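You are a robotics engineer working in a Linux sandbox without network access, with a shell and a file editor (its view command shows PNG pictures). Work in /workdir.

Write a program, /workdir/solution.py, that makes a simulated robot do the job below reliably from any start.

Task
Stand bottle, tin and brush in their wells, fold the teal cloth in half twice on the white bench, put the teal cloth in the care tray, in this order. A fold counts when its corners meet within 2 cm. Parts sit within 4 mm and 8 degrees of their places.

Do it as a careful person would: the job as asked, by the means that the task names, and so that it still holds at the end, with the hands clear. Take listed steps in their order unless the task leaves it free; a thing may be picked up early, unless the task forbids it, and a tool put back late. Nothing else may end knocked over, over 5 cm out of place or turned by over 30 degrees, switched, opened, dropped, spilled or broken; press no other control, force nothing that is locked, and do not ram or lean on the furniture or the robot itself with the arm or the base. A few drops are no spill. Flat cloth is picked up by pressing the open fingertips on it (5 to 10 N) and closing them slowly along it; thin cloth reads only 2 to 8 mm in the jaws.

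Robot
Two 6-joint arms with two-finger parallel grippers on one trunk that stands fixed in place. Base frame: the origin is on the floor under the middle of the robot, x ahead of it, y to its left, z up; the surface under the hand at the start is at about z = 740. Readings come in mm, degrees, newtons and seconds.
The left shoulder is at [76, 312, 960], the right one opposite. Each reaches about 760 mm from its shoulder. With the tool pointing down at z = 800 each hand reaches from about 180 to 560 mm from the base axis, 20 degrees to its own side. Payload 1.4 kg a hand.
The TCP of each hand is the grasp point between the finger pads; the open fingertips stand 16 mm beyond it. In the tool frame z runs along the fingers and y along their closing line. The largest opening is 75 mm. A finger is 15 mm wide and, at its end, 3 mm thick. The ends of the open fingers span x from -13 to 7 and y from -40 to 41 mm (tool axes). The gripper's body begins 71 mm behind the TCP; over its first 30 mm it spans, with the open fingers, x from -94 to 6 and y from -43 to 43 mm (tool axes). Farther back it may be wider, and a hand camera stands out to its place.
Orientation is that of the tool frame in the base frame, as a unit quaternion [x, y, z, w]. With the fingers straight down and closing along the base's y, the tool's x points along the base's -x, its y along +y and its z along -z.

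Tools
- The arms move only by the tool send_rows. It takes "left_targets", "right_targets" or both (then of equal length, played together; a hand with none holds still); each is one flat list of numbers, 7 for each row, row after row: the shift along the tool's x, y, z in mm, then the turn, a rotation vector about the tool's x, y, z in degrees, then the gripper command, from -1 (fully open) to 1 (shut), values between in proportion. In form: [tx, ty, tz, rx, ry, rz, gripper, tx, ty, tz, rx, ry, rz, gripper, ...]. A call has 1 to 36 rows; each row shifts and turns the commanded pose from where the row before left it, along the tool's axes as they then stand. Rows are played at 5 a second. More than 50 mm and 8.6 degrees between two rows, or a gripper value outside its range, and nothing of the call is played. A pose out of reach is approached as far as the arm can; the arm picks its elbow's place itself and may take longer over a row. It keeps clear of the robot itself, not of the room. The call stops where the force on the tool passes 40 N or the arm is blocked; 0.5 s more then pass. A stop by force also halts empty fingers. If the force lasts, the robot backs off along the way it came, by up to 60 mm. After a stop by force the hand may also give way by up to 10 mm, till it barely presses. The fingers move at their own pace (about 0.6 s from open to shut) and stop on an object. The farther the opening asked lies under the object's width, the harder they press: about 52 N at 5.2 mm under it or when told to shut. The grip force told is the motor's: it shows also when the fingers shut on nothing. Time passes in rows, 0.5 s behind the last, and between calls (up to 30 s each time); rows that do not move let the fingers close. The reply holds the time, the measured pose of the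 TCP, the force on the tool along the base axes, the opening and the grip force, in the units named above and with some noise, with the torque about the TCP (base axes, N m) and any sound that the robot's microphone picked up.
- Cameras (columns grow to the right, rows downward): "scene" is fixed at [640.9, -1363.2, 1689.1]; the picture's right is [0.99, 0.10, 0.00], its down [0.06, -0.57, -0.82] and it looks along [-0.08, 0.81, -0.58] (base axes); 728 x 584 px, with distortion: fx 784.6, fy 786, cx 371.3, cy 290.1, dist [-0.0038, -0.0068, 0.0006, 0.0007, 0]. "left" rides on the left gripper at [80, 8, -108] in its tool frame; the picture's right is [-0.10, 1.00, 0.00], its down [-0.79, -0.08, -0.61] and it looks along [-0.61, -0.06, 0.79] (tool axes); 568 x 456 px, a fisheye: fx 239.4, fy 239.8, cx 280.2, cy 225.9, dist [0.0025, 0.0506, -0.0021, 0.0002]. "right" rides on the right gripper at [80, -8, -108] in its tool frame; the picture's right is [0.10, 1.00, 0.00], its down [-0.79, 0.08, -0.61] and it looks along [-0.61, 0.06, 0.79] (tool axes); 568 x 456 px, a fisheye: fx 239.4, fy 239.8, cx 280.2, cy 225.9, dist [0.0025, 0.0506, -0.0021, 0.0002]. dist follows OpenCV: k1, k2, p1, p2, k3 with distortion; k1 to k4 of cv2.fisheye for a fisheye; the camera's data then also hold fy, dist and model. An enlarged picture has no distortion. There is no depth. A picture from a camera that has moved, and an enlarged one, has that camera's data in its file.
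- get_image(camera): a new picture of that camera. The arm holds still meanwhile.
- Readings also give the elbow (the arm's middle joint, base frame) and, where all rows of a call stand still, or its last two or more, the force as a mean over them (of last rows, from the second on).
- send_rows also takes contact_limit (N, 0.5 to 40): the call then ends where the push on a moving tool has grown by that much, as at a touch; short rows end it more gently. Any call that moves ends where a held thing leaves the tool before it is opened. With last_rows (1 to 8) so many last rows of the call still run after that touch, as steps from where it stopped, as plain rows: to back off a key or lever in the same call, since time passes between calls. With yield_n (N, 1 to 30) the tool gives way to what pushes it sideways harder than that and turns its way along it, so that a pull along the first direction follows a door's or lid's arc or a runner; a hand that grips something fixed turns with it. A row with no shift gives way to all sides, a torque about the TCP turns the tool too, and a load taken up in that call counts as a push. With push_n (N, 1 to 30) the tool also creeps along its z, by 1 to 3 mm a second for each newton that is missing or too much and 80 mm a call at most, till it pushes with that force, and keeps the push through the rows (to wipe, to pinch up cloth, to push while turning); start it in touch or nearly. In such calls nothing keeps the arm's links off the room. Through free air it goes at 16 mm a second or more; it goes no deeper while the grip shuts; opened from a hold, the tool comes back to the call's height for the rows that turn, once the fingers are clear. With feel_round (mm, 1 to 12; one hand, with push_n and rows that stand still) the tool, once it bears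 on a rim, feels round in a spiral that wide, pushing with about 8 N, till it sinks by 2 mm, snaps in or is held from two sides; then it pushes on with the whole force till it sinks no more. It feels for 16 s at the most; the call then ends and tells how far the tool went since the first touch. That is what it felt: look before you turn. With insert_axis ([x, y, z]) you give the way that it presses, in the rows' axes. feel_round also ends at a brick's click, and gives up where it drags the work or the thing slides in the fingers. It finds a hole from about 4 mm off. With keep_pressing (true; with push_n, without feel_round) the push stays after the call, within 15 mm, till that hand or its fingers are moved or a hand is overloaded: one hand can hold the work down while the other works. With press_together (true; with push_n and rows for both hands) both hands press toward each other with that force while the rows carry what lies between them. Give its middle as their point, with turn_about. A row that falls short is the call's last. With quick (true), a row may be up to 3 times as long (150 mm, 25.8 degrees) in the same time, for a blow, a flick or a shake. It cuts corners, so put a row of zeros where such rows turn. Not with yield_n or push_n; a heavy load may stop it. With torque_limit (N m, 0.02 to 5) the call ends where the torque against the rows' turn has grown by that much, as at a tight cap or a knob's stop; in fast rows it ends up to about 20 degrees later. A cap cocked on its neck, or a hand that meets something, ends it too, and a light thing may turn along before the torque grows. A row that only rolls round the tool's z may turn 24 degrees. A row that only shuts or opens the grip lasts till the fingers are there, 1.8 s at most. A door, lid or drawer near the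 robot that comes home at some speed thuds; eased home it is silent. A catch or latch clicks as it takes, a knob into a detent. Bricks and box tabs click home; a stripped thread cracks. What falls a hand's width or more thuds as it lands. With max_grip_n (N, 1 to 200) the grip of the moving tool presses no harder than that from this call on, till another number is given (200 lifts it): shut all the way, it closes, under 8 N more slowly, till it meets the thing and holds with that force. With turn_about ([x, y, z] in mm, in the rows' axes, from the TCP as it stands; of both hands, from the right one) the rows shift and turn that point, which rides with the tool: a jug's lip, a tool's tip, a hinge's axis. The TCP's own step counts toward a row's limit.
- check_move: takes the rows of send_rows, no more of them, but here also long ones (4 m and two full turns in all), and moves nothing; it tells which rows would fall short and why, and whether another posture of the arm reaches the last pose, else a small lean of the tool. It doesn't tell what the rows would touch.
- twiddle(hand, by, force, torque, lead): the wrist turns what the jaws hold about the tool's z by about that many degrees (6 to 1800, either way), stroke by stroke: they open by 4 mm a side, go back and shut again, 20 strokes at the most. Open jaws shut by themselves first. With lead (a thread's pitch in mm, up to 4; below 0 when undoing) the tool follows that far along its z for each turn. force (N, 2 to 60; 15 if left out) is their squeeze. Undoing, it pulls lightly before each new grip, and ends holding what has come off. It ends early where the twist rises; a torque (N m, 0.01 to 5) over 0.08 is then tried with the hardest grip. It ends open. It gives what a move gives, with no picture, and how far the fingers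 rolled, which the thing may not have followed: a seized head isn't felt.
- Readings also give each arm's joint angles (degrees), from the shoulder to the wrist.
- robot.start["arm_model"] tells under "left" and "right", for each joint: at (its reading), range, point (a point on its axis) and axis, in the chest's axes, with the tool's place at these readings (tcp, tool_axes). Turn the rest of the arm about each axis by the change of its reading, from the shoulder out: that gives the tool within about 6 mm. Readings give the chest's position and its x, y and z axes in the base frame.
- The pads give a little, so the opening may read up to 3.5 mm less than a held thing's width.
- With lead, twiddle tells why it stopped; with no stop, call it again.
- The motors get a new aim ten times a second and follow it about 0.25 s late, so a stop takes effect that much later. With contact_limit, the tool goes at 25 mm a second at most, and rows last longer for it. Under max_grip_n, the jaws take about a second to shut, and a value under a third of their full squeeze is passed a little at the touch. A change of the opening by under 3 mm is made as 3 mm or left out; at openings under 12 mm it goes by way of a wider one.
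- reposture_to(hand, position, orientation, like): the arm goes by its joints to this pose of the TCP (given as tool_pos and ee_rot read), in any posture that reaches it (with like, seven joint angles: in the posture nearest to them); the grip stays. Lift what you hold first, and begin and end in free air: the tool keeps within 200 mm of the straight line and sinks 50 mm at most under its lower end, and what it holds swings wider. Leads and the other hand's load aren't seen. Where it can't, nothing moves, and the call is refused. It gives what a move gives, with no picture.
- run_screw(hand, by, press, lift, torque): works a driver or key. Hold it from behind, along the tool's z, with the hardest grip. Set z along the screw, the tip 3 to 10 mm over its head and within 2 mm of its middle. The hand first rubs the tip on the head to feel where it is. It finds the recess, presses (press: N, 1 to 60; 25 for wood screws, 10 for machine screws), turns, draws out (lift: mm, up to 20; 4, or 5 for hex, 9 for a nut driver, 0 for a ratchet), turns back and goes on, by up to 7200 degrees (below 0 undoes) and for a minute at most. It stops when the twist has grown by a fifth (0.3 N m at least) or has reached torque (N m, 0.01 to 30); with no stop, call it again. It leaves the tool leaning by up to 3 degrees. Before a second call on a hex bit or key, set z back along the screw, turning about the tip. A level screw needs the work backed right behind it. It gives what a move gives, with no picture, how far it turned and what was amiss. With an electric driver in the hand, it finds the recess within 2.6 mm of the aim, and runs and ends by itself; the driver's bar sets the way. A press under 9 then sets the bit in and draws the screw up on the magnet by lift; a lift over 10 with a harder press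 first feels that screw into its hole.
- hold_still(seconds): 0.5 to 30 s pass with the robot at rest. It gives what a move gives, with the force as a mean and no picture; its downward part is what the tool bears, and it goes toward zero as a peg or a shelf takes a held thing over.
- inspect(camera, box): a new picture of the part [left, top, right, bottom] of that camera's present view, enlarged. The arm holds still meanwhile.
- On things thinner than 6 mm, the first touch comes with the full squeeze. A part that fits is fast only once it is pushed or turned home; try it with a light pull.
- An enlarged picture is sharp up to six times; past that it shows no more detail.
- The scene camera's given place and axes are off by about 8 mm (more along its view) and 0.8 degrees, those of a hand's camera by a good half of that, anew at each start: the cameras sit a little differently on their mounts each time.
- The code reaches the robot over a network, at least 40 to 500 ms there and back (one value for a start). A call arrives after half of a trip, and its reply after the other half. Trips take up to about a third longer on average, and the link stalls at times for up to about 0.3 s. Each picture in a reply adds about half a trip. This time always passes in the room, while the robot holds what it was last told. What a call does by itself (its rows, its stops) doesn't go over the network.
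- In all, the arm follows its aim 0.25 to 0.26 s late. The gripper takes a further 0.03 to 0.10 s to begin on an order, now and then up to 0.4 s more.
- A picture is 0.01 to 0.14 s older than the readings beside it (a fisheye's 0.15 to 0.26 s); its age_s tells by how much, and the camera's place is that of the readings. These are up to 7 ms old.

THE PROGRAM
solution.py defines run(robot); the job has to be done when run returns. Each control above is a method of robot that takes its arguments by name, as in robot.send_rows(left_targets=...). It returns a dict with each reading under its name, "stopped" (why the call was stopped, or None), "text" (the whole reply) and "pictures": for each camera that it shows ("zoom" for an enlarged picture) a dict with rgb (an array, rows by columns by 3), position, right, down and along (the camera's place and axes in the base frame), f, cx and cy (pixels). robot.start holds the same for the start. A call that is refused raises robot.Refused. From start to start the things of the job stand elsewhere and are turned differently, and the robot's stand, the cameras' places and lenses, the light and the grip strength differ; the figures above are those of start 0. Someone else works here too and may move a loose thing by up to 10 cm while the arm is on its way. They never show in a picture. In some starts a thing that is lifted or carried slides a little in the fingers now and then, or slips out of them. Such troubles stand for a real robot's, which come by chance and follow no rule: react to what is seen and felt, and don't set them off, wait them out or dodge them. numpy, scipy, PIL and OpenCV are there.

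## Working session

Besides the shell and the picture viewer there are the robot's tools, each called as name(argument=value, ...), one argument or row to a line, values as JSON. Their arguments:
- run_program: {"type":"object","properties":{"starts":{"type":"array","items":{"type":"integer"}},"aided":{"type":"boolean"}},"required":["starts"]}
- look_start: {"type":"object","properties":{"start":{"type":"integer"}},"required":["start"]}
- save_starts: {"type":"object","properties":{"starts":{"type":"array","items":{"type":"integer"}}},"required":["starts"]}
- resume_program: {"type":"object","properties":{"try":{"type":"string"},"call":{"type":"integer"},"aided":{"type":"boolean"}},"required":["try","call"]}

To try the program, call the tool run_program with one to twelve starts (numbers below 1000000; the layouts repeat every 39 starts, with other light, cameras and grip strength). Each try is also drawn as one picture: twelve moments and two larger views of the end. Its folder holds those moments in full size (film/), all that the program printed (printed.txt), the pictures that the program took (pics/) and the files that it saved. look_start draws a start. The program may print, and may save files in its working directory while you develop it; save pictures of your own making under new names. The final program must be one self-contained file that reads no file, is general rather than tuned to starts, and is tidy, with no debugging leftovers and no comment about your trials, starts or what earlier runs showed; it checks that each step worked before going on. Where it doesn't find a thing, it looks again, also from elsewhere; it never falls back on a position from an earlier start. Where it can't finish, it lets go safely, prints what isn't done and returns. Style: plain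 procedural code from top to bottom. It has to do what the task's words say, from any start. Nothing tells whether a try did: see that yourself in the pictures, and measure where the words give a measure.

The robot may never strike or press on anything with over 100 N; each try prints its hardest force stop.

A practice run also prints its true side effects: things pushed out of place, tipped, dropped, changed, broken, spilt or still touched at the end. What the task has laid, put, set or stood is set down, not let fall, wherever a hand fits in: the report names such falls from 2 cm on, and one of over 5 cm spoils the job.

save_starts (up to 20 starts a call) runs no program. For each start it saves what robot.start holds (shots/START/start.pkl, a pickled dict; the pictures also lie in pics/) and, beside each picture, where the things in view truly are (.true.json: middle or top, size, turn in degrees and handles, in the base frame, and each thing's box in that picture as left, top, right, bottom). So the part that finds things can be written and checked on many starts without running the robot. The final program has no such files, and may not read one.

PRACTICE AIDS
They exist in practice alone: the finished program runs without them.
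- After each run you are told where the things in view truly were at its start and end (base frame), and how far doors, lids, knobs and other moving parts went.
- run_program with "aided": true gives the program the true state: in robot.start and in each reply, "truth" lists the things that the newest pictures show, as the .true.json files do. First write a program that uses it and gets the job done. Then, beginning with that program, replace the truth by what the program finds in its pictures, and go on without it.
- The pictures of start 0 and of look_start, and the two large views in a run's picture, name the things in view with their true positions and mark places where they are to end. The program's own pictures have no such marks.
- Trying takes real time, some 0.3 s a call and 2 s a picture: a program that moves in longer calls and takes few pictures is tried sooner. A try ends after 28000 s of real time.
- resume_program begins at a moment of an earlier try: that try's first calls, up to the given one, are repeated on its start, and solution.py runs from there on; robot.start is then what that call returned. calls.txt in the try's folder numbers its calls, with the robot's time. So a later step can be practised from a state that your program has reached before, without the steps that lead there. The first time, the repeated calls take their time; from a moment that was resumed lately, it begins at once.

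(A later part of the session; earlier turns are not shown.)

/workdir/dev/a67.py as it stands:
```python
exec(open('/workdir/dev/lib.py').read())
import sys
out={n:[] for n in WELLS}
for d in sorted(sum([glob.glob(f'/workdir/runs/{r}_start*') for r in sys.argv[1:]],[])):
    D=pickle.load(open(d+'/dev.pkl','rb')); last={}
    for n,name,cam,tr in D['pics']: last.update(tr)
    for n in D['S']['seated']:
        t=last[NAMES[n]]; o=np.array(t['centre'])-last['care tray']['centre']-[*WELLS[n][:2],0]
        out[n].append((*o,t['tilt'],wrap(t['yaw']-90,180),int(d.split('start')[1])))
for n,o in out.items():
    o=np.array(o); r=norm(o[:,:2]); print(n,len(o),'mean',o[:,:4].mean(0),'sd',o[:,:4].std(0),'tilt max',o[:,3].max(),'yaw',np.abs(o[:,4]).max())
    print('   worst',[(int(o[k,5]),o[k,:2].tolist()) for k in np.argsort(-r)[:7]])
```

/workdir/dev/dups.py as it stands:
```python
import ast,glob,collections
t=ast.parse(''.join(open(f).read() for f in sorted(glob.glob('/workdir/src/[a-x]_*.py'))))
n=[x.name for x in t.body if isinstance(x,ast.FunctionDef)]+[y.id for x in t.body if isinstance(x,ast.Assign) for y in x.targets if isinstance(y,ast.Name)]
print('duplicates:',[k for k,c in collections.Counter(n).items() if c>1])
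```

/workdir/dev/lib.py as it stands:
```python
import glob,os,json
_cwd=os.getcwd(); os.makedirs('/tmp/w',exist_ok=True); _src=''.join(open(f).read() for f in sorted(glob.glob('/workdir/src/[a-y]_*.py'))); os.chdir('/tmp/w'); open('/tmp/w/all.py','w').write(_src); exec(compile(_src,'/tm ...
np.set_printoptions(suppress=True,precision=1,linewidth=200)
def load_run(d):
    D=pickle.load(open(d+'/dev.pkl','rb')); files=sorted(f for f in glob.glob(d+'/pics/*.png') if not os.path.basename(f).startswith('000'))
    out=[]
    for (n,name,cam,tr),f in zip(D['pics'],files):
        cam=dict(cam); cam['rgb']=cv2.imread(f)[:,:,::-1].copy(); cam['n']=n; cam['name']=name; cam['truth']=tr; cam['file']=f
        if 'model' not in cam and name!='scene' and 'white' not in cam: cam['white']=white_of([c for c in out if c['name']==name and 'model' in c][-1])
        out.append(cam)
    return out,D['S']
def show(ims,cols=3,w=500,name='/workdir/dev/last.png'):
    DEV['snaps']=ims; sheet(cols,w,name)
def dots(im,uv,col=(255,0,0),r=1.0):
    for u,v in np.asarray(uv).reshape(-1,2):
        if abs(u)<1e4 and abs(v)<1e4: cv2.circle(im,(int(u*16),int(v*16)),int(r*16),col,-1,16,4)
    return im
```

run_program(
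  starts=[2999,3000,3001,3002,3003,3004,3005,3006,3007,3008,3009,3010],
  aided=true,
)

```text
start 2999: the program ran to its end; ended at 549 s after 403 calls; force stops 0; side effects: none; picture: runs/093_start2999/film.png
truly, at the start (base frame, mm): polish bottle middle [411.0, 470.0, 797.0], turned -111.0 degrees; wax tin middle [302.0, 489.0, 756.0], turned 40.0 degrees; upholstery brush middle [300.0, 381.0, 758.0], turned 31.0 degrees; teal cloth middle [395.0, 98.0, 741.0], its own corners [[220.0, 277.0, 741.0], [220.0, -66.0, 741.0], [561.0, -74.0, 741.0], [562.0, 270.0, 741.0]], 100% lying open; white bench top [495.0, 85.0, 740.0], turned -90.0 degrees; care tray top [311.0, -225.0, 744.0], turned -90.0 degrees; care tray middle [345.0, -225.0, 752.0], turned -90.0 degrees
truly, at the end (base frame, mm): polish bottle middle [455.0, -144.0, 801.0], turned 162.0 degrees; wax tin middle [456.0, -202.0, 760.0], turned -9.0 degrees; upholstery brush middle [455.0, -284.0, 762.0], turned 89.0 degrees; teal cloth middle [304.0, -225.0, 749.0], its own corners [[389.0, -144.0, 746.0], [387.0, -145.0, 748.0], [385.0, -151.0, 753.0], [382.0, -142.0, 745.0]], 26% lying open; white bench top [495.0, 85.0, 740.0], turned -90.0 degrees; care tray top [311.0, -225.0, 744.0], turned -90.0 degrees; care tray middle [345.0, -225.0, 752.0], turned -90.0 degrees
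The job is done.

start 3000: the program ran to its end; ended at 479 s after 359 calls; force stops 0; side effects: none; picture: runs/093_start3000/film.png
truly, at the start (base frame, mm): polish bottle middle [754.0, 149.0, 797.0], turned 147.0 degrees; wax tin middle [447.0, 194.0, 756.0], turned 158.0 degrees; upholstery brush middle [353.0, 233.0, 758.0], turned -112.0 degrees; teal cloth middle [533.0, -60.0, 741.0], its own corners [[360.0, 121.0, 741.0], [355.0, -222.0, 741.0], [697.0, -234.0, 741.0], [702.0, 109.0, 741.0]], 100% lying open; white bench top [645.0, -65.0, 740.0], turned -90.0 degrees; care tray top [461.0, -375.0, 744.0], turned -90.0 degrees; care tray middle [495.0, -375.0, 752.0], turned -90.0 degrees
truly, at the end (base frame, mm): polish bottle middle [605.0, -294.0, 801.0], turned 79.0 degrees; wax tin middle [606.0, -352.0, 760.0], turned 154.0 degrees; upholstery brush middle [605.0, -436.0, 762.0], turned -90.0 degrees; teal cloth middle [446.0, -377.0, 749.0], its own corners [[529.0, -296.0, 746.0], [526.0, -294.0, 747.0], [526.0, -299.0, 751.0], [520.0, -293.0, 745.0]], 26% lying open; white bench top [645.0, -65.0, 740.0], turned -90.0 degrees; care tray top [461.0, -375.0, 744.0], turned -90.0 degrees; care tray middle [495.0, -375.0, 752.0], turned -90.0 degrees
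The job is done.

start 3001: the program ran to its end; ended at 469 s after 404 calls; force stops 0; side effects: none; picture: runs/093_start3001/film.png
truly, at the start (base frame, mm): polish bottle middle [440.0, 261.0, 797.0], turned -43.0 degrees; wax tin middle [561.0, 242.0, 756.0], turned 129.0 degrees; upholstery brush middle [479.0, 366.0, 758.0], turned -28.0 degrees; teal cloth middle [539.0, 9.0, 741.0], its own corners [[361.0, 185.0, 741.0], [366.0, -158.0, 741.0], [708.0, -160.0, 741.0], [703.0, 183.0, 741.0]], 100% lying open; white bench top [595.0, -15.0, 740.0], turned -90.0 degrees; care tray top [411.0, -325.0, 744.0], turned -90.0 degrees; care tray middle [445.0, -325.0, 752.0], turned -90.0 degrees
truly, at the end (base frame, mm): polish bottle middle [555.0, -244.0, 801.0], turned -109.0 degrees; wax tin middle [556.0, -301.0, 760.0], turned 124.0 degrees; upholstery brush middle [555.0, -382.0, 762.0], turned -90.0 degrees; teal cloth middle [400.0, -334.0, 749.0], its own corners [[481.0, -250.0, 746.0], [480.0, -252.0, 748.0], [479.0, -256.0, 750.0], [475.0, -249.0, 745.0]], 26% lying open; white bench top [595.0, -15.0, 740.0], turned -90.0 degrees; care tray top [411.0, -325.0, 744.0], turned -90.0 degrees; care tray middle [445.0, -325.0, 752.0], turned -90.0 degrees
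The job is done.

start 3002: the program ran to its end; ended at 532 s after 394 calls; force stops 0; side effects: none; picture: runs/093_start3002/film.png
truly, at the start (base frame, mm): polish bottle middle [377.0, 232.0, 797.0], turned -61.0 degrees; wax tin middle [712.0, 150.0, 756.0], turned 19.0 degrees; upholstery brush middle [538.0, 304.0, 758.0], turned -164.0 degrees; teal cloth middle [458.0, 11.0, 741.0], its own corners [[269.0, 175.0, 741.0], [297.0, -167.0, 741.0], [637.0, -147.0, 741.0], [610.0, 195.0, 741.0]], 100% lying open; white bench top [595.0, -15.0, 740.0], turned -90.0 degrees; care tray top [411.0, -325.0, 744.0], turned -90.0 degrees; care tray middle [445.0, -325.0, 752.0], turned -90.0 degrees
truly, at the end (base frame, mm): polish bottle middle [555.0, -244.0, 801.0], turned -126.0 degrees; wax tin middle [557.0, -303.0, 760.0], turned 18.0 degrees; upholstery brush middle [556.0, -386.0, 762.0], turned -90.0 degrees; teal cloth middle [404.0, -335.0, 750.0], its own corners [[483.0, -252.0, 746.0], [481.0, -250.0, 747.0], [484.0, -258.0, 750.0], [475.0, -250.0, 745.0]], 26% lying open; white bench top [595.0, -15.0, 740.0], turned -90.0 degrees; care tray top [411.0, -325.0, 744.0], turned -90.0 degrees; care tray middle [445.0, -325.0, 752.0], turned -90.0 degrees
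The job is done.

start 3003: the program ran to its end; ended at 578 s after 399 calls; force stops 0; side effects: none; picture: runs/093_start3003/film.png
truly, at the start (base frame, mm): polish bottle middle [370.0, 341.0, 797.0], turned 27.0 degrees; wax tin middle [521.0, 271.0, 756.0], turned -97.0 degrees; upholstery brush middle [617.0, 298.0, 758.0], turned 25.0 degrees; teal cloth middle [520.0, -2.0, 741.0], its own corners [[345.0, 176.0, 741.0], [345.0, -167.0, 741.0], [687.0, -173.0, 741.0], [686.0, 170.0, 741.0]], 100% lying open; white bench top [645.0, -15.0, 740.0], turned -90.0 degrees; care tray top [461.0, -325.0, 744.0], turned -90.0 degrees; care tray middle [495.0, -325.0, 752.0], turned -90.0 degrees
truly, at the end (base frame, mm): polish bottle middle [604.0, -244.0, 801.0], turned -54.0 degrees; wax tin middle [604.0, -303.0, 760.0], turned -120.0 degrees; upholstery brush middle [604.0, -385.0, 762.0], turned 90.0 degrees; teal cloth middle [458.0, -325.0, 749.0], its own corners [[543.0, -246.0, 746.0], [540.0, -244.0, 747.0], [540.0, -251.0, 755.0], [535.0, -244.0, 745.0]], 27% lying open; white bench top [645.0, -15.0, 740.0], turned -90.0 degrees; care tray top [460.0, -325.0, 744.0], turned -90.0 degrees; care tray middle [494.0, -325.0, 752.0], turned -90.0 degrees
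The job is done.

start 3004: the program ran to its end; ended at 557 s after 390 calls; force stops 0; side effects: none; picture: runs/093_start3004/film.png
truly, at the start (base frame, mm): polish bottle middle [296.0, 257.0, 797.0], turned -176.0 degrees; wax tin middle [392.0, 289.0, 756.0], turned 0.0 degrees; upholstery brush middle [310.0, 366.0, 758.0], turned -129.0 degrees; teal cloth middle [371.0, -19.0, 741.0], its own corners [[184.0, 148.0, 741.0], [207.0, -195.0, 741.0], [549.0, -179.0, 741.0], [526.0, 164.0, 741.0]], 100% lying open; white bench top [495.0, -15.0, 740.0], turned -90.0 degrees; care tray top [311.0, -325.0, 744.0], turned -90.0 degrees; care tray middle [345.0, -325.0, 752.0], turned -90.0 degrees
truly, at the end (base frame, mm): polish bottle middle [456.0, -243.0, 801.0], turned 120.0 degrees; wax tin middle [457.0, -302.0, 760.0], turned -7.0 degrees; upholstery brush middle [454.0, -383.0, 762.0], turned 90.0 degrees; teal cloth middle [305.0, -334.0, 749.0], its own corners [[388.0, -251.0, 746.0], [384.0, -248.0, 747.0], [386.0, -259.0, 756.0], [377.0, -249.0, 745.0]], 26% lying open; white bench top [495.0, -15.0, 740.0], turned -90.0 degrees; care tray top [311.0, -325.0, 744.0], turned -90.0 degrees; care tray middle [345.0, -325.0, 752.0], turned -90.0 degrees
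The job is done.

start 3005: the program ran to its end; ended at 441 s after 387 calls; force stops 0; side effects: none; picture: runs/093_start3005/film.png
truly, at the start (base frame, mm): polish bottle middle [345.0, 266.0, 797.0], turned 108.0 degrees; wax tin middle [505.0, 275.0, 756.0], turned 173.0 degrees; upholstery brush middle [419.0, 324.0, 758.0], turned 65.0 degrees; teal cloth middle [482.0, 43.0, 741.0], its own corners [[289.0, 202.0, 741.0], [325.0, -139.0, 741.0], [666.0, -110.0, 741.0], [630.0, 232.0, 741.0]], 100% lying open; white bench top [595.0, 35.0, 740.0], turned -90.0 degrees; care tray top [411.0, -275.0, 744.0], turned -90.0 degrees; care tray middle [445.0, -275.0, 752.0], turned -90.0 degrees
truly, at the end (base frame, mm): polish bottle middle [556.0, -194.0, 801.0], turned 38.0 degrees; wax tin middle [557.0, -253.0, 760.0], turned 163.0 degrees; upholstery brush middle [555.0, -334.0, 762.0], turned 90.0 degrees; teal cloth middle [402.0, -286.0, 751.0], its own corners [[483.0, -205.0, 746.0], [480.0, -204.0, 748.0], [481.0, -209.0, 759.0], [479.0, -204.0, 745.0]], 26% lying open; white bench top [595.0, 35.0, 740.0], turned -90.0 degrees; care tray top [411.0, -275.0, 744.0], turned -90.0 degrees; care tray middle [445.0, -275.0, 752.0], turned -90.0 degrees
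The job is done.

start 3006: the program ran to its end; ended at 546 s after 391 calls; force stops 0; side effects: none; picture: runs/093_start3006/film.png
truly, at the start (base frame, mm): polish bottle middle [488.0, 393.0, 797.0], turned 159.0 degrees; wax tin middle [573.0, 392.0, 756.0], turned 14.0 degrees; upholstery brush middle [317.0, 338.0, 758.0], turned 120.0 degrees; teal cloth middle [511.0, 112.0, 741.0], its own corners [[331.0, 287.0, 741.0], [340.0, -57.0, 741.0], [681.0, -55.0, 741.0], [673.0, 288.0, 741.0]], 100% lying open; white bench top [595.0, 85.0, 740.0], turned -90.0 degrees; care tray top [411.0, -225.0, 744.0], turned -90.0 degrees; care tray middle [445.0, -225.0, 752.0], turned -90.0 degrees
truly, at the end (base frame, mm): polish bottle middle [555.0, -144.0, 801.0], turned 87.0 degrees; wax tin middle [554.0, -201.0, 760.0], turned -8.0 degrees; upholstery brush middle [555.0, -282.0, 762.0], turned -90.0 degrees; teal cloth middle [405.0, -230.0, 749.0], its own corners [[489.0, -149.0, 746.0], [487.0, -149.0, 748.0], [490.0, -157.0, 754.0], [479.0, -146.0, 745.0]], 26% lying open; white bench top [595.0, 85.0, 740.0], turned -90.0 degrees; care tray top [411.0, -225.0, 744.0], turned -90.0 degrees; care tray middle [445.0, -225.0, 752.0], turned -90.0 degrees
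The job is done.

start 3007: the program ran to its end; ended at 463 s after 393 calls; force stops 0; side effects: none; picture: runs/093_start3007/film.png
truly, at the start (base frame, mm): polish bottle middle [372.0, 377.0, 797.0], turned 145.0 degrees; wax tin middle [294.0, 387.0, 756.0], turned 37.0 degrees; upholstery brush middle [508.0, 349.0, 758.0], turned 19.0 degrees; teal cloth middle [425.0, 114.0, 741.0], its own corners [[239.0, 281.0, 741.0], [261.0, -62.0, 741.0], [602.0, -47.0, 741.0], [580.0, 296.0, 741.0]], 100% lying open; white bench top [545.0, 85.0, 740.0], turned -90.0 degrees; care tray top [361.0, -225.0, 744.0], turned -90.0 degrees; care tray middle [395.0, -225.0, 752.0], turned -90.0 degrees
truly, at the end (base frame, mm): polish bottle middle [506.0, -144.0, 801.0], turned 61.0 degrees; wax tin middle [505.0, -203.0, 760.0], turned 6.0 degrees; upholstery brush middle [505.0, -286.0, 762.0], turned 90.0 degrees; teal cloth middle [359.0, -229.0, 749.0], its own corners [[442.0, -148.0, 746.0], [439.0, -146.0, 747.0], [440.0, -155.0, 755.0], [436.0, -146.0, 745.0]], 27% lying open; white bench top [545.0, 85.0, 740.0], turned -90.0 degrees; care tray top [361.0, -225.0, 744.0], turned -90.0 degrees; care tray middle [395.0, -225.0, 752.0], turned -90.0 degrees
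The job is done.

start 3008: the program ran to its end; ended at 575 s after 415 calls; force stops 0; side effects: none; picture: runs/093_start3008/film.png
truly, at the start (base frame, mm): polish bottle middle [652.0, 180.0, 797.0], turned -18.0 degrees; wax tin middle [407.0, 175.0, 756.0], turned 32.0 degrees; upholstery brush middle [372.0, 318.0, 758.0], turned -107.0 degrees; teal cloth middle [554.0, -48.0, 741.0], its own corners [[378.0, 130.0, 741.0], [379.0, -213.0, 741.0], [721.0, -219.0, 741.0], [720.0, 124.0, 741.0]], 100% lying open; white bench top [645.0, -65.0, 740.0], turned -90.0 degrees; care tray top [461.0, -375.0, 744.0], turned -90.0 degrees; care tray middle [495.0, -375.0, 752.0], turned -90.0 degrees
truly, at the end (base frame, mm): polish bottle middle [605.0, -293.0, 801.0], turned -77.0 degrees; wax tin middle [604.0, -353.0, 760.0], turned 53.0 degrees; upholstery brush middle [605.0, -435.0, 762.0], turned -90.0 degrees; teal cloth middle [449.0, -385.0, 749.0], its own corners [[531.0, -304.0, 746.0], [533.0, -306.0, 747.0], [534.0, -309.0, 752.0], [521.0, -302.0, 745.0]], 27% lying open; white bench top [645.0, -65.0, 740.0], turned -90.0 degrees; care tray top [461.0, -375.0, 744.0], turned -90.0 degrees; care tray middle [495.0, -375.0, 752.0], turned -90.0 degrees
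The job is done.

start 3009: the program ran to its end; ended at 653 s after 399 calls; force stops 0; side effects: none; picture: runs/093_start3009/film.png
truly, at the start (base frame, mm): polish bottle middle [560.0, 334.0, 797.0], turned 121.0 degrees; wax tin middle [678.0, 179.0, 756.0], turned 28.0 degrees; upholstery brush middle [380.0, 351.0, 758.0], turned -85.0 degrees; teal cloth middle [455.0, 5.0, 741.0], its own corners [[260.0, 161.0, 741.0], [301.0, -180.0, 741.0], [641.0, -145.0, 741.0], [600.0, 196.0, 741.0]], 100% lying open; white bench top [595.0, -15.0, 740.0], turned -90.0 degrees; care tray top [411.0, -325.0, 744.0], turned -90.0 degrees; care tray middle [445.0, -325.0, 752.0], turned -90.0 degrees
truly, at the end (base frame, mm): polish bottle middle [555.0, -244.0, 801.0], turned 41.0 degrees; wax tin middle [556.0, -302.0, 760.0], turned 28.0 degrees; upholstery brush middle [555.0, -385.0, 762.0], turned -90.0 degrees; teal cloth middle [400.0, -336.0, 749.0], its own corners [[480.0, -253.0, 746.0], [478.0, -252.0, 748.0], [478.0, -257.0, 750.0], [474.0, -251.0, 745.0]], 26% lying open; white bench top [595.0, -15.0, 740.0], turned -90.0 degrees; care tray top [411.0, -325.0, 744.0], turned -90.0 degrees; care tray middle [445.0, -325.0, 752.0], turned -90.0 degrees
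The job is done.

start 3010: the program ran to its end; ended at 464 s after 392 calls; force stops 0; side effects: none; picture: runs/093_start3010/film.png
truly, at the start (base frame, mm): polish bottle middle [505.0, 324.0, 797.0], turned -9.0 degrees; wax tin middle [633.0, 413.0, 756.0], turned -57.0 degrees; upholstery brush middle [387.0, 293.0, 758.0], turned -1.0 degrees; teal cloth middle [507.0, 35.0, 741.0], its own corners [[310.0, 190.0, 741.0], [355.0, -151.0, 741.0], [694.0, -114.0, 741.0], [650.0, 227.0, 741.0]], 100% lying open; white bench top [645.0, 35.0, 740.0], turned -90.0 degrees; care tray top [461.0, -275.0, 744.0], turned -90.0 degrees; care tray middle [495.0, -275.0, 752.0], turned -90.0 degrees
truly, at the end (base frame, mm): polish bottle middle [605.0, -194.0, 801.0], turned -83.0 degrees; wax tin middle [606.0, -252.0, 760.0], turned -87.0 degrees; upholstery brush middle [604.0, -333.0, 762.0], turned 90.0 degrees; teal cloth middle [454.0, -287.0, 750.0], its own corners [[531.0, -206.0, 746.0], [538.0, -206.0, 746.0], [539.0, -213.0, 748.0], [526.0, -205.0, 745.0]], 27% lying open; white bench top [645.0, 35.0, 740.0], turned -90.0 degrees; care tray top [461.0, -275.0, 744.0], turned -90.0 degrees; care tray middle [495.0, -275.0, 752.0], turned -90.0 degrees
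The job is done.
```

```bash
cd /workdir && python3 dev/a67.py 093; python3 dev/a23.py 093 2>&1 | cut -c1-220 | tail -30; grep -c "TEXT" runs/093_*/log.txt | tr '\n' ' '
```

```text
bottle 12 mean [ 0.2 -0.3 49.   0. ] sd [0.4 0.4 0.  0. ] tilt max 0.0 yaw 72.0
   worst [(3005, [1.0, -0.5]), (3004, [1.0, 0.5]), (3007, [1.0, -0.5]), (2999, [0.0, -0.5]), (3002, [0.0, -0.5]), (3001, [0.0, -0.5]), (3003, [0.0, -0.5])]
tin 12 mean [ 0.8 -0.8  8.   0. ] sd [1.  0.7 0.  0. ] tilt max 0.0 yaw 84.0
   worst [(3002, [2.0, -1.5]), (3005, [2.0, -1.5]), (3004, [2.0, -0.5]), (3008, [-1.0, -1.5]), (3007, [0.0, -1.5]), (3003, [0.0, -1.5]), (3001, [1.0, 0.5])]
brush 12 mean [-0.1 -1.2 10.   0. ] sd [0.5 1.4 0.  0. ] tilt max 0.0 yaw 1.0
   worst [(3002, [1.0, -3.0]), (3000, [0.0, -3.0]), (3007, [0.0, -3.0]), (3003, [0.0, -2.0]), (3008, [0.0, -2.0]), (3009, [0.0, -2.0]), (3001, [0.0, 1.0])]
start3003 S592/0/0 P(2.9,12.5,2.1),(3.4,9.0,2.4) T36/26 F1 c0-c3[6,-3,9] c1-c2[-3,3,12] S402/0/0 P(6.0,24.9,4.7) L97/4.7 F2 [[9,-3],[4,6],[5,-2]] max 13 R0 p 10  S204/0/0 P(4.1,20.2,3.1) END [[8,-2],[5,0],[5,-7]] max 13 
start3004 S553/0/0 P(2.8,12.5,2.0),(2.2,39.0,1.9) T36/26 F1 c0-c3[9,-6,8] c1-c2[-6,2,14] S197/0/0 P(6.0,23.4,4.7) L89/4.6 F2 [[12,-4],[8,2],[10,-9]] max 18 R0 p 0 0 S175/0/0 P(3.2,51.8,3.1) END [[11,-2],[7,1],[9,-10]] ma
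start3005 S589/0/0 P(3.1,8.1,2.2),(2.9,12.5,2.1) T36/26 F1 c0-c3[-2,-3,15] c1-c2[-5,5,12] S394/0/0 P(4.6,50.8,4.4) L90/4.2 F2 [[4,-1],[-2,4],[1,-2]] max 16 R0 p 0 0 S207/0/0 P(4.2,18.0,3.1) END [[4,-1],[1,0],[2,-5]] max 
start3006 S542/0/0 P(3.3,8.2,2.3),(3.0,7.4,2.1) T36/26 F1 c0-c3[8,-5,8] c1-c2[-3,3,11] S224/0/0 P(5.9,24.6,4.6) L91/4.4 F2 [[10,-4],[7,-2],[9,-11]] max 17 R9 p 0 0 S104/0/0 P(4.0,19.6,3.0) END [[10,-3],[8,-3],[11,-11]] m
start3007 S541/0/0 P(2.7,12.4,1.9),(3.0,5.7,2.1) T36/26 F1 c0-c3[4,-5,9] c1-c2[-4,3,12] S234/0/0 P(4.8,50.2,4.6) L94/4.4 F2 [[7,-4],[2,-1],[3,-10]] max 15 R10 p 0 0 S212/0/0 P(3.4,49.4,3.2) END [[6,-2],[3,0],[4,-9]] max 
start3008 ! in row 4 (left hand): the held thing left the tool; the com ! in row 5 (right hand): the held thing left the tool; the co S607/0/0 P(2.7,15.5,2.0),(3.0,10.4,2.1) T36/26 F1 c0-c3[7,-4,10] c1-c2[-4,4,12] S319/0
start3009 S547/0/0 P(2.2,52.2,2.1),(3.2,10.3,2.3) T36/26 F1 c0-c3[4,-5,9] c1-c2[-4,5,13] S214/0/0 P(5.0,52.0,4.8) L92/4.7 F2 [[6,-3],[3,2],[3,-4]] max 7 R0 p 5 - S158/0/0 P(4.0,52.1,3.9) END [[6,-2],[4,-1],[4,-6]] max 9 
start3010 S553/0/0 P(2.0,60.2,2.1),(2.9,6.8,2.0) T36/26 F1 c0-c3[3,-4,10] c1-c2[-5,4,12] S411/0/0 P(4.3,60.0,4.5) L91/4.5 F2 [[6,-3],[12,3],[12,-5]] max 14 R0 p 5 - S192/0/0 P(3.8,21.7,2.9) END [[5,-1],[12,-1],[13,-8]] m
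start2999 S568/0/0 P(2.7,8.0,1.9),(2.7,14.5,2.0) T36/26 F1 c0-c3[4,-6,10] c1-c2[-2,3,11] S188/0/0 P(6.1,28.6,4.9) L88/4.7 F2 [[7,-3],[4,-2],[2,-9]] max 12 R0 p 0 0 S169/0/0 P(3.6,53.0,3.5) END [[7,-3],[5,-3],[3,-9]] max 
start3000 S628/0/0 P(2.6,10.7,1.9),(2.9,10.2,2.1) T36/26 F1 c0-c3[6,-5,9] c1-c2[-3,3,11] S340/0/0 P(4.8,55.1,4.8) L99/4.8 F2 [[9,-3],[5,3],[6,-4]] max 10 R11 p 20  S207/0/0 P(4.3,20.3,3.3) END [[9,-4],[6,-2],[6,-7]] max 
start3001 S575/0/0 P(2.9,5.7,2.0),(2.6,14.4,1.9) T36/26 F1 c0-c3[4,-3,10] c1-c2[-2,5,11] S292/0/0 P(6.1,28.7,4.9) L88/4.7 F2 [[7,-1],[5,0],[3,-6]] max 10 R0 p 0 0 S180/0/0 P(3.8,58.1,3.9) END [[6,-1],[5,-3],[4,-7]] max 9
start3002 S576/0/0 P(3.0,10.3,2.1),(3.0,8.9,2.1) T36/26 F1 c0-c3[6,-6,9] c1-c2[-4,1,11] S229/0/0 P(6.3,20.9,4.8) L99/4.4 F2 [[9,-4],[6,2],[10,-7]] max 14 R98 p 5 - S203/0/0 P(4.1,14.8,3.0) END [[8,-2],[6,0],[9,-8]] max 1
runs/093_start2999/log.txt:0 runs/093_start3000/log.txt:0 runs/093_start3001/log.txt:0 runs/093_start3002/log.txt:0 runs/093_start3003/log.txt:0 runs/093_start3004/log.txt:0 runs/093_start3005/log.txt:0 runs/093_start3006/log.txt:0 runs/093_start3007/log.txt:0 runs/093_start3008/log.txt:0 runs/093_start3009/log.txt:0 runs/093_start3010/log.txt:0 
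```

```bash
cd /workdir && cat dev/final.sh && dev/final.sh && wc solution.py && grep -n "DEV\|truth\|open(" solution.py | head
```

```text
#!/bin/bash
cd /workdir; cat src/[a-x]_*.py | grep -v '#DEV' > solution.py; python3 -m py_compile solution.py && wc -l solution.py && python3 dev/unused.py
python3 dev/dups.py
2225 solution.py
longest 161
{'errors': 9, 'last': 4, 'sightings': 6, 'tips': 3, 'things': 24, 'seated': 4, 'missed': 3, 'aim': 22, 'grip': 10, 'scene_error': 2, 'scene_view': 5, 'tray': 31, 'corners': 26, 'outline': 3, 'clouds': 3, 'cloth_view': 3, 'work': 3, 'to do': 5}
duplicates: []
  2225  14523 103788 solution.py
```

run_program(
  starts=[3011,3012,3013,3014,3015,3016,3017,3018,3019,3020,3021,3022],
)

```text
start 3011: the program ran to its end; ended at 462 s after 380 calls; force stops 0; side effects: none; picture: runs/094_start3011/film.png
truly, at the start (base frame, mm): polish bottle middle [304.0, 398.0, 797.0], turned 72.0 degrees; wax tin middle [495.0, 343.0, 756.0], turned 25.0 degrees; upholstery brush middle [343.0, 289.0, 758.0], turned -155.0 degrees; teal cloth middle [438.0, 48.0, 741.0], its own corners [[240.0, 200.0, 741.0], [288.0, -140.0, 741.0], [627.0, -98.0, 741.0], [579.0, 242.0, 741.0]], 100% lying open; white bench top [545.0, 35.0, 740.0], turned -90.0 degrees; care tray top [361.0, -275.0, 744.0], turned -90.0 degrees; care tray middle [395.0, -275.0, 752.0], turned -90.0 degrees
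truly, at the end (base frame, mm): polish bottle middle [505.0, -194.0, 801.0], turned -20.0 degrees; wax tin middle [505.0, -252.0, 760.0], turned 3.0 degrees; upholstery brush middle [506.0, -334.0, 762.0], turned -90.0 degrees; teal cloth middle [354.0, -283.0, 749.0], its own corners [[436.0, -201.0, 746.0], [434.0, -202.0, 747.0], [437.0, -210.0, 754.0], [428.0, -199.0, 745.0]], 26% lying open; white bench top [545.0, 35.0, 740.0], turned -90.0 degrees; care tray top [361.0, -275.0, 744.0], turned -90.0 degrees; care tray middle [395.0, -275.0, 752.0], turned -90.0 degrees
The job is done.

start 3012: the program ran to its end; ended at 550 s after 382 calls; force stops 0; side effects: none; picture: runs/094_start3012/film.png
truly, at the start (base frame, mm): polish bottle middle [583.0, 402.0, 797.0], turned 16.0 degrees; wax tin middle [348.0, 379.0, 756.0], turned -12.0 degrees; upholstery brush middle [430.0, 552.0, 758.0], turned 23.0 degrees; teal cloth middle [472.0, 139.0, 741.0], its own corners [[297.0, 318.0, 741.0], [297.0, -25.0, 741.0], [638.0, -33.0, 741.0], [639.0, 311.0, 741.0]], 100% lying open; white bench top [595.0, 135.0, 740.0], turned -90.0 degrees; care tray top [411.0, -175.0, 744.0], turned -90.0 degrees; care tray middle [445.0, -175.0, 752.0], turned -90.0 degrees
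truly, at the end (base frame, mm): polish bottle middle [556.0, -93.0, 801.0], turned -49.0 degrees; wax tin middle [556.0, -153.0, 760.0], turned -48.0 degrees; upholstery brush middle [555.0, -235.0, 762.0], turned 90.0 degrees; teal cloth middle [400.0, -176.0, 749.0], its own corners [[481.0, -93.0, 746.0], [481.0, -94.0, 748.0], [481.0, -100.0, 750.0], [476.0, -91.0, 745.0]], 26% lying open; white bench top [595.0, 135.0, 740.0], turned -90.0 degrees; care tray top [411.0, -175.0, 744.0], turned -90.0 degrees; care tray middle [445.0, -175.0, 752.0], turned -90.0 degrees
The job is done.

start 3013: the program ran to its end; ended at 480 s after 377 calls; force stops 0; side effects: none; picture: runs/094_start3013/film.png
truly, at the start (base frame, mm): polish bottle middle [465.0, 337.0, 797.0], turned 134.0 degrees; wax tin middle [303.0, 282.0, 756.0], turned 48.0 degrees; upholstery brush middle [343.0, 429.0, 758.0], turned 73.0 degrees; teal cloth middle [490.0, 41.0, 741.0], its own corners [[318.0, 223.0, 741.0], [312.0, -121.0, 741.0], [654.0, -133.0, 741.0], [659.0, 210.0, 741.0]], 100% lying open; white bench top [595.0, 35.0, 740.0], turned -90.0 degrees; care tray top [411.0, -275.0, 744.0], turned -90.0 degrees; care tray middle [445.0, -275.0, 752.0], turned -90.0 degrees
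truly, at the end (base frame, mm): polish bottle middle [554.0, -194.0, 801.0], turned 50.0 degrees; wax tin middle [554.0, -253.0, 760.0], turned 40.0 degrees; upholstery brush middle [555.0, -335.0, 762.0], turned 90.0 degrees; teal cloth middle [396.0, -284.0, 750.0], its own corners [[474.0, -199.0, 746.0], [472.0, -200.0, 748.0], [473.0, -205.0, 751.0], [467.0, -198.0, 745.0]], 26% lying open; white bench top [595.0, 35.0, 740.0], turned -90.0 degrees; care tray top [411.0, -275.0, 744.0], turned -90.0 degrees; care tray middle [445.0, -275.0, 752.0], turned -90.0 degrees
The job is done.

start 3014: the program ran to its end; ended at 448 s after 396 calls; force stops 0; side effects: none; picture: runs/094_start3014/film.png
truly, at the start (base frame, mm): polish bottle middle [714.0, 231.0, 797.0], turned 45.0 degrees; wax tin middle [586.0, 246.0, 756.0], turned 82.0 degrees; upholstery brush middle [379.0, 310.0, 758.0], turned -104.0 degrees; teal cloth middle [559.0, 2.0, 741.0], its own corners [[351.0, 141.0, 741.0], [422.0, -195.0, 741.0], [757.0, -132.0, 741.0], [687.0, 204.0, 741.0]], 100% lying open; white bench top [645.0, -15.0, 740.0], turned -90.0 degrees; care tray top [461.0, -325.0, 744.0], turned -90.0 degrees; care tray middle [495.0, -325.0, 752.0], turned -90.0 degrees
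truly, at the end (base frame, mm): polish bottle middle [605.0, -244.0, 801.0], turned -21.0 degrees; wax tin middle [605.0, -302.0, 760.0], turned 71.0 degrees; upholstery brush middle [606.0, -383.0, 762.0], turned 90.0 degrees; teal cloth middle [447.0, -332.0, 749.0], its own corners [[529.0, -246.0, 746.0], [523.0, -245.0, 748.0], [522.0, -252.0, 751.0], [522.0, -246.0, 745.0]], 26% lying open; white bench top [645.0, -15.0, 740.0], turned -90.0 degrees; care tray top [461.0, -325.0, 744.0], turned -90.0 degrees; care tray middle [495.0, -325.0, 752.0], turned -90.0 degrees
The job is done.

start 3015: the program ran to its end; ended at 705 s after 550 calls; force stops 0; side effects: none; picture: runs/094_start3015/film.png
truly, at the start (base frame, mm): polish bottle middle [594.0, 247.0, 797.0], turned 59.0 degrees; wax tin middle [290.0, 280.0, 756.0], turned -3.0 degrees; upholstery brush middle [503.0, 270.0, 758.0], turned -4.0 degrees; teal cloth middle [472.0, -47.0, 741.0], its own corners [[282.0, 116.0, 741.0], [311.0, -226.0, 741.0], [652.0, -204.0, 741.0], [623.0, 138.0, 741.0]], 100% lying open; white bench top [545.0, -65.0, 740.0], turned -90.0 degrees; care tray top [361.0, -375.0, 744.0], turned -90.0 degrees; care tray middle [395.0, -375.0, 752.0], turned -90.0 degrees
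truly, at the end (base frame, mm): polish bottle middle [505.0, -294.0, 801.0], turned -28.0 degrees; wax tin middle [504.0, -352.0, 760.0], turned -10.0 degrees; upholstery brush middle [504.0, -432.0, 762.0], turned -90.0 degrees; teal cloth middle [351.0, -377.0, 749.0], its own corners [[433.0, -292.0, 746.0], [433.0, -295.0, 748.0], [432.0, -300.0, 752.0], [425.0, -291.0, 745.0]], 26% lying open; white bench top [545.0, -65.0, 740.0], turned -90.0 degrees; care tray top [361.0, -375.0, 744.0], turned -90.0 degrees; care tray middle [395.0, -375.0, 752.0], turned -90.0 degrees
The job is done.

start 3016: the program ran to its end; ended at 680 s after 390 calls; force stops 0; side effects: none; picture: runs/094_start3016/film.png
truly, at the start (base frame, mm): polish bottle middle [408.0, 389.0, 797.0], turned 58.0 degrees; wax tin middle [569.0, 365.0, 756.0], turned 34.0 degrees; upholstery brush middle [701.0, 131.0, 758.0], turned 0.0 degrees; teal cloth middle [433.0, -13.0, 741.0], its own corners [[236.0, 141.0, 741.0], [281.0, -200.0, 741.0], [621.0, -161.0, 741.0], [575.0, 180.0, 741.0]], 100% lying open; white bench top [545.0, -15.0, 740.0], turned -90.0 degrees; care tray top [361.0, -325.0, 744.0], turned -90.0 degrees; care tray middle [395.0, -325.0, 752.0], turned -90.0 degrees
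truly, at the end (base frame, mm): polish bottle middle [504.0, -244.0, 801.0], turned -35.0 degrees; wax tin middle [503.0, -303.0, 760.0], turned 13.0 degrees; upholstery brush middle [506.0, -385.0, 762.0], turned -90.0 degrees; teal cloth middle [347.0, -334.0, 751.0], its own corners [[427.0, -251.0, 746.0], [420.0, -247.0, 747.0], [426.0, -254.0, 752.0], [422.0, -250.0, 745.0]], 26% lying open; white bench top [545.0, -15.0, 740.0], turned -90.0 degrees; care tray top [361.0, -325.0, 744.0], turned -90.0 degrees; care tray middle [395.0, -325.0, 752.0], turned -90.0 degrees
The job is done.

start 3017: the program ran to its end; ended at 423 s after 347 calls; force stops 0; side effects: none; picture: runs/094_start3017/film.png
truly, at the start (base frame, mm): polish bottle middle [334.0, 268.0, 797.0], turned 72.0 degrees; wax tin middle [545.0, 179.0, 756.0], turned -86.0 degrees; upholstery brush middle [483.0, 282.0, 758.0], turned -94.0 degrees; teal cloth middle [472.0, -52.0, 741.0], its own corners [[301.0, 130.0, 741.0], [293.0, -213.0, 741.0], [635.0, -227.0, 741.0], [642.0, 116.0, 741.0]], 100% lying open; white bench top [545.0, -65.0, 740.0], turned -90.0 degrees; care tray top [361.0, -375.0, 744.0], turned -90.0 degrees; care tray middle [395.0, -375.0, 752.0], turned -90.0 degrees
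truly, at the end (base frame, mm): polish bottle middle [504.0, -294.0, 801.0], turned -4.0 degrees; wax tin middle [505.0, -352.0, 760.0], turned -74.0 degrees; upholstery brush middle [505.0, -432.0, 762.0], turned -90.0 degrees; teal cloth middle [343.0, -385.0, 749.0], its own corners [[427.0, -303.0, 746.0], [422.0, -300.0, 747.0], [424.0, -308.0, 755.0], [419.0, -301.0, 745.0]], 26% lying open; white bench top [545.0, -65.0, 740.0], turned -90.0 degrees; care tray top [361.0, -375.0, 744.0], turned -90.0 degrees; care tray middle [395.0, -375.0, 752.0], turned -90.0 degrees
The job is done.

start 3018: the program ran to its end; ended at 496 s after 382 calls; force stops 0; side effects: none; picture: runs/094_start3018/film.png
truly, at the start (base frame, mm): polish bottle middle [416.0, 365.0, 797.0], turned 44.0 degrees; wax tin middle [424.0, 284.0, 756.0], turned 13.0 degrees; upholstery brush middle [314.0, 306.0, 758.0], turned -136.0 degrees; teal cloth middle [483.0, -12.0, 741.0], its own corners [[295.0, 153.0, 741.0], [321.0, -189.0, 741.0], [662.0, -171.0, 741.0], [636.0, 172.0, 741.0]], 100% lying open; white bench top [545.0, -15.0, 740.0], turned -90.0 degrees; care tray top [361.0, -325.0, 744.0], turned -90.0 degrees; care tray middle [395.0, -325.0, 752.0], turned -90.0 degrees
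truly, at the end (base frame, mm): polish bottle middle [505.0, -244.0, 801.0], turned -44.0 degrees; wax tin middle [504.0, -302.0, 760.0], turned -2.0 degrees; upholstery brush middle [505.0, -383.0, 762.0], turned -90.0 degrees; teal cloth middle [345.0, -335.0, 750.0], its own corners [[424.0, -251.0, 746.0], [420.0, -249.0, 747.0], [422.0, -255.0, 751.0], [418.0, -250.0, 745.0]], 26% lying open; white bench top [545.0, -15.0, 740.0], turned -90.0 degrees; care tray top [361.0, -325.0, 744.0], turned -90.0 degrees; care tray middle [395.0, -325.0, 752.0], turned -90.0 degrees
The job is done.

start 3019: the program ran to its end; ended at 588 s after 389 calls; force stops 0; side effects: none; picture: runs/094_start3019/film.png
truly, at the start (base frame, mm): polish bottle middle [586.0, 256.0, 797.0], turned 77.0 degrees; wax tin middle [649.0, 351.0, 756.0], turned -86.0 degrees; upholstery brush middle [385.0, 261.0, 758.0], turned -122.0 degrees; teal cloth middle [405.0, -8.0, 741.0], its own corners [[222.0, 163.0, 741.0], [237.0, -180.0, 741.0], [579.0, -172.0, 741.0], [564.0, 171.0, 741.0]], 100% lying open; white bench top [545.0, -15.0, 740.0], turned -90.0 degrees; care tray top [361.0, -325.0, 744.0], turned -90.0 degrees; care tray middle [395.0, -325.0, 752.0], turned -90.0 degrees
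truly, at the end (base frame, mm): polish bottle middle [504.0, -244.0, 801.0], turned 17.0 degrees; wax tin middle [505.0, -301.0, 760.0], turned -110.0 degrees; upholstery brush middle [504.0, -384.0, 762.0], turned 90.0 degrees; teal cloth middle [350.0, -331.0, 749.0], its own corners [[432.0, -248.0, 746.0], [428.0, -248.0, 748.0], [430.0, -254.0, 750.0], [423.0, -246.0, 745.0]], 26% lying open; white bench top [545.0, -15.0, 740.0], turned -90.0 degrees; care tray top [361.0, -325.0, 744.0], turned -90.0 degrees; care tray middle [395.0, -325.0, 752.0], turned -90.0 degrees
The job is done.

start 3020: the program ran to its end; ended at 570 s after 376 calls; force stops 0; side effects: none; picture: runs/094_start3020/film.png
truly, at the start (base frame, mm): polish bottle middle [397.0, 493.0, 797.0], turned 105.0 degrees; wax tin middle [593.0, 334.0, 756.0], turned -3.0 degrees; upholstery brush middle [284.0, 359.0, 758.0], turned -53.0 degrees; teal cloth middle [443.0, 112.0, 741.0], its own corners [[262.0, 285.0, 741.0], [274.0, -59.0, 741.0], [615.0, -53.0, 741.0], [604.0, 290.0, 741.0]], 100% lying open; white bench top [545.0, 85.0, 740.0], turned -90.0 degrees; care tray top [361.0, -225.0, 744.0], turned -90.0 degrees; care tray middle [395.0, -225.0, 752.0], turned -90.0 degrees
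truly, at the end (base frame, mm): polish bottle middle [505.0, -144.0, 801.0], turned 9.0 degrees; wax tin middle [505.0, -203.0, 760.0], turned -9.0 degrees; upholstery brush middle [505.0, -284.0, 762.0], turned 90.0 degrees; teal cloth middle [359.0, -231.0, 749.0], its own corners [[443.0, -150.0, 746.0], [442.0, -152.0, 748.0], [440.0, -156.0, 753.0], [435.0, -147.0, 745.0]], 27% lying open; white bench top [545.0, 85.0, 740.0], turned -90.0 degrees; care tray top [361.0, -225.0, 744.0], turned -90.0 degrees; care tray middle [395.0, -225.0, 752.0], turned -90.0 degrees
The job is done.

start 3021: the program ran to its end; ended at 435 s after 379 calls; force stops 0; side effects: none; picture: runs/094_start3021/film.png
truly, at the start (base frame, mm): polish bottle middle [661.0, 293.0, 797.0], turned 30.0 degrees; wax tin middle [330.0, 227.0, 756.0], turned 126.0 degrees; upholstery brush middle [373.0, 378.0, 758.0], turned -85.0 degrees; teal cloth middle [510.0, 0.0, 741.0], its own corners [[309.0, 149.0, 741.0], [363.0, -191.0, 741.0], [702.0, -143.0, 741.0], [647.0, 196.0, 741.0]], 100% lying open; white bench top [645.0, -15.0, 740.0], turned -90.0 degrees; care tray top [461.0, -325.0, 744.0], turned -90.0 degrees; care tray middle [495.0, -325.0, 752.0], turned -90.0 degrees
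truly, at the end (base frame, mm): polish bottle middle [605.0, -244.0, 801.0], turned -54.0 degrees; wax tin middle [606.0, -302.0, 760.0], turned 114.0 degrees; upholstery brush middle [604.0, -385.0, 762.0], turned -90.0 degrees; teal cloth middle [446.0, -331.0, 750.0], its own corners [[532.0, -252.0, 746.0], [521.0, -247.0, 748.0], [524.0, -252.0, 749.0], [526.0, -251.0, 745.0]], 26% lying open; white bench top [645.0, -15.0, 740.0], turned -90.0 degrees; care tray top [461.0, -325.0, 744.0], turned -90.0 degrees; care tray middle [495.0, -325.0, 752.0], turned -90.0 degrees
The job is done.

start 3022: the program ran to its end; ended at 468 s after 381 calls; force stops 0; side effects: none; picture: runs/094_start3022/film.png
truly, at the start (base frame, mm): polish bottle middle [704.0, 311.0, 797.0], turned -9.0 degrees; wax tin middle [540.0, 374.0, 756.0], turned 129.0 degrees; upholstery brush middle [285.0, 386.0, 758.0], turned 18.0 degrees; teal cloth middle [411.0, 102.0, 741.0], its own corners [[225.0, 269.0, 741.0], [246.0, -73.0, 741.0], [588.0, -59.0, 741.0], [567.0, 284.0, 741.0]], 100% lying open; white bench top [545.0, 85.0, 740.0], turned -90.0 degrees; care tray top [361.0, -225.0, 744.0], turned -90.0 degrees; care tray middle [395.0, -225.0, 752.0], turned -90.0 degrees
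truly, at the end (base frame, mm): polish bottle middle [506.0, -144.0, 801.0], turned -71.0 degrees; wax tin middle [507.0, -203.0, 760.0], turned 108.0 degrees; upholstery brush middle [505.0, -284.0, 762.0], turned 90.0 degrees; teal cloth middle [354.0, -227.0, 750.0], its own corners [[441.0, -151.0, 746.0], [435.0, -147.0, 747.0], [437.0, -153.0, 754.0], [436.0, -148.0, 745.0]], 27% lying open; white bench top [545.0, 85.0, 740.0], turned -90.0 degrees; care tray top [362.0, -226.0, 744.0], turned -90.0 degrees; care tray middle [396.0, -226.0, 752.0], turned -90.0 degrees
The job is done.
```

```bash
cd /workdir && ls runs/094_start3011 && cat dev/a67.py && cat dev/a23.py && for d in runs/094_*; do echo "== $d"; cat $d/printed.txt | cut -c1-220 | head -20; done
```

```text
calls.txt
film
film.png
pics
printed.txt
solution.py
exec(open('/workdir/dev/lib.py').read())
import sys
out={n:[] for n in WELLS}
for d in sorted(sum([glob.glob(f'/workdir/runs/{r}_start*') for r in sys.argv[1:]],[])):
    D=pickle.load(open(d+'/dev.pkl','rb')); last={}
    for n,name,cam,tr in D['pics']: last.update(tr)
    for n in D['S']['seated']:
        t=last[NAMES[n]]; o=np.array(t['centre'])-last['care tray']['centre']-[*WELLS[n][:2],0]
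        out[n].append((*o,t['tilt'],wrap(t['yaw']-90,180),int(d.split('start')[1])))
for n,o in out.items():
    o=np.array(o); r=norm(o[:,:2]); print(n,len(o),'mean',o[:,:4].mean(0),'sd',o[:,:4].std(0),'tilt max',o[:,3].max(),'yaw',np.abs(o[:,4]).max())
    print('   worst',[(int(o[k,5]),o[k,:2].tolist()) for k in np.argsort(-r)[:7]])
import sys,glob,re,ast,numpy as np
for d in sorted(glob.glob(f'/workdir/runs/{sys.argv[1]}_start*'),key=lambda d:(int(d.split('start')[1])%39,int(d.split('start')[1]))):
    L=open(d+'/log.txt').read().replace('np.float64','').split('\n')
    out=[d.split('_')[-1]]
    for i,l in enumerate(L):
        if l.startswith('PINCH'): out.append('P'+re.sub(r'[\[\] ]','',l[5:].split(')] [')[0])+')')
        if l.startswith(('INTRAY','STOW')): out.append(l.replace('STOW pitch','p').split('[')[0][:5] if l[0]=='S' else l)
        if l.startswith(('LIFT','STILL','RUFFLES')): out.append(l[0]+l.split(' ',1)[1].replace(' ','/'))
        if l.startswith('tails'): out.append('T'+'/'.join('%.0f'%float(x) for x in re.findall(r'[\d.]+',l)))
        if l.startswith('PAR'): out.append('\n     '+l)
        if l.startswith(('measured','end')) and i+1<len(L) and 'TRUE' in L[i+1]:
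            c=np.array(ast.literal_eval(L[i+1].split('TRUE')[1].split('top')[0].strip()))
            D=np.linalg.norm(c[:,None]-c[None],axis=2)
            if D[0,3]>200: continue
            if D[0,1]>200: out.append(f"F1 c0-c3{(c[0]-c[3]).tolist()} c1-c2{(c[1]-c[2]).tolist()}".replace(', ',','))
            else: out.append(f"{'END' if l.startswith('end') else 'F2'} {(c[:3,:2]-c[3,:2]).tolist()} max {D.max():.0f}".replace(', ',','))
        if 'stopped' in l or 'TEXT' in l: out.append('!'+l.split('stopped')[-1][:60] if 'stopped' in l else '!'+l[12:90])
    print(' '.join(out))
== runs/094_start3011
The job is done.
== runs/094_start3012
The job is done.
== runs/094_start3013
The job is done.
== runs/094_start3014
The job is done.
== runs/094_start3015
The job is done.
== runs/094_start3016
The job is done.
== runs/094_start3017
The job is done.
== runs/094_start3018
The job is done.
== runs/094_start3019
The job is done.
== runs/094_start3020
The job is done.
== runs/094_start3021
The job is done.
== runs/094_start3022
The job is done.
```

```bash
cd /workdir && for d in runs/094_*; do echo "== $d"; grep -i -c "" $d/calls.txt; grep -i -n "slip\|left the\|thud\|drop\|fell\|stopped\|refus" $d/calls.txt | cut -c1-200 | head -8; done; head -12 runs/094_start3015/calls.txt | cut -c1-250
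```

```text
== runs/094_start3011
380
== runs/094_start3012
382
== runs/094_start3013
377
== runs/094_start3014
396
== runs/094_start3015
550
== runs/094_start3016
390
== runs/094_start3017
347
== runs/094_start3018
382
== runs/094_start3019
389
== runs/094_start3020
376
== runs/094_start3021
379
== runs/094_start3022
381
1 0.1 s get_image
2 2.1 s send_rows
3 2.2 s get_image
4 2.5 s inspect
5 3.9 s inspect
6 7.1 s send_rows
7 7.9 s send_rows
8 8.0 s get_image
9 10.3 s send_rows
10 11.2 s send_rows
11 11.3 s get_image
12 15.0 s send_rows
```

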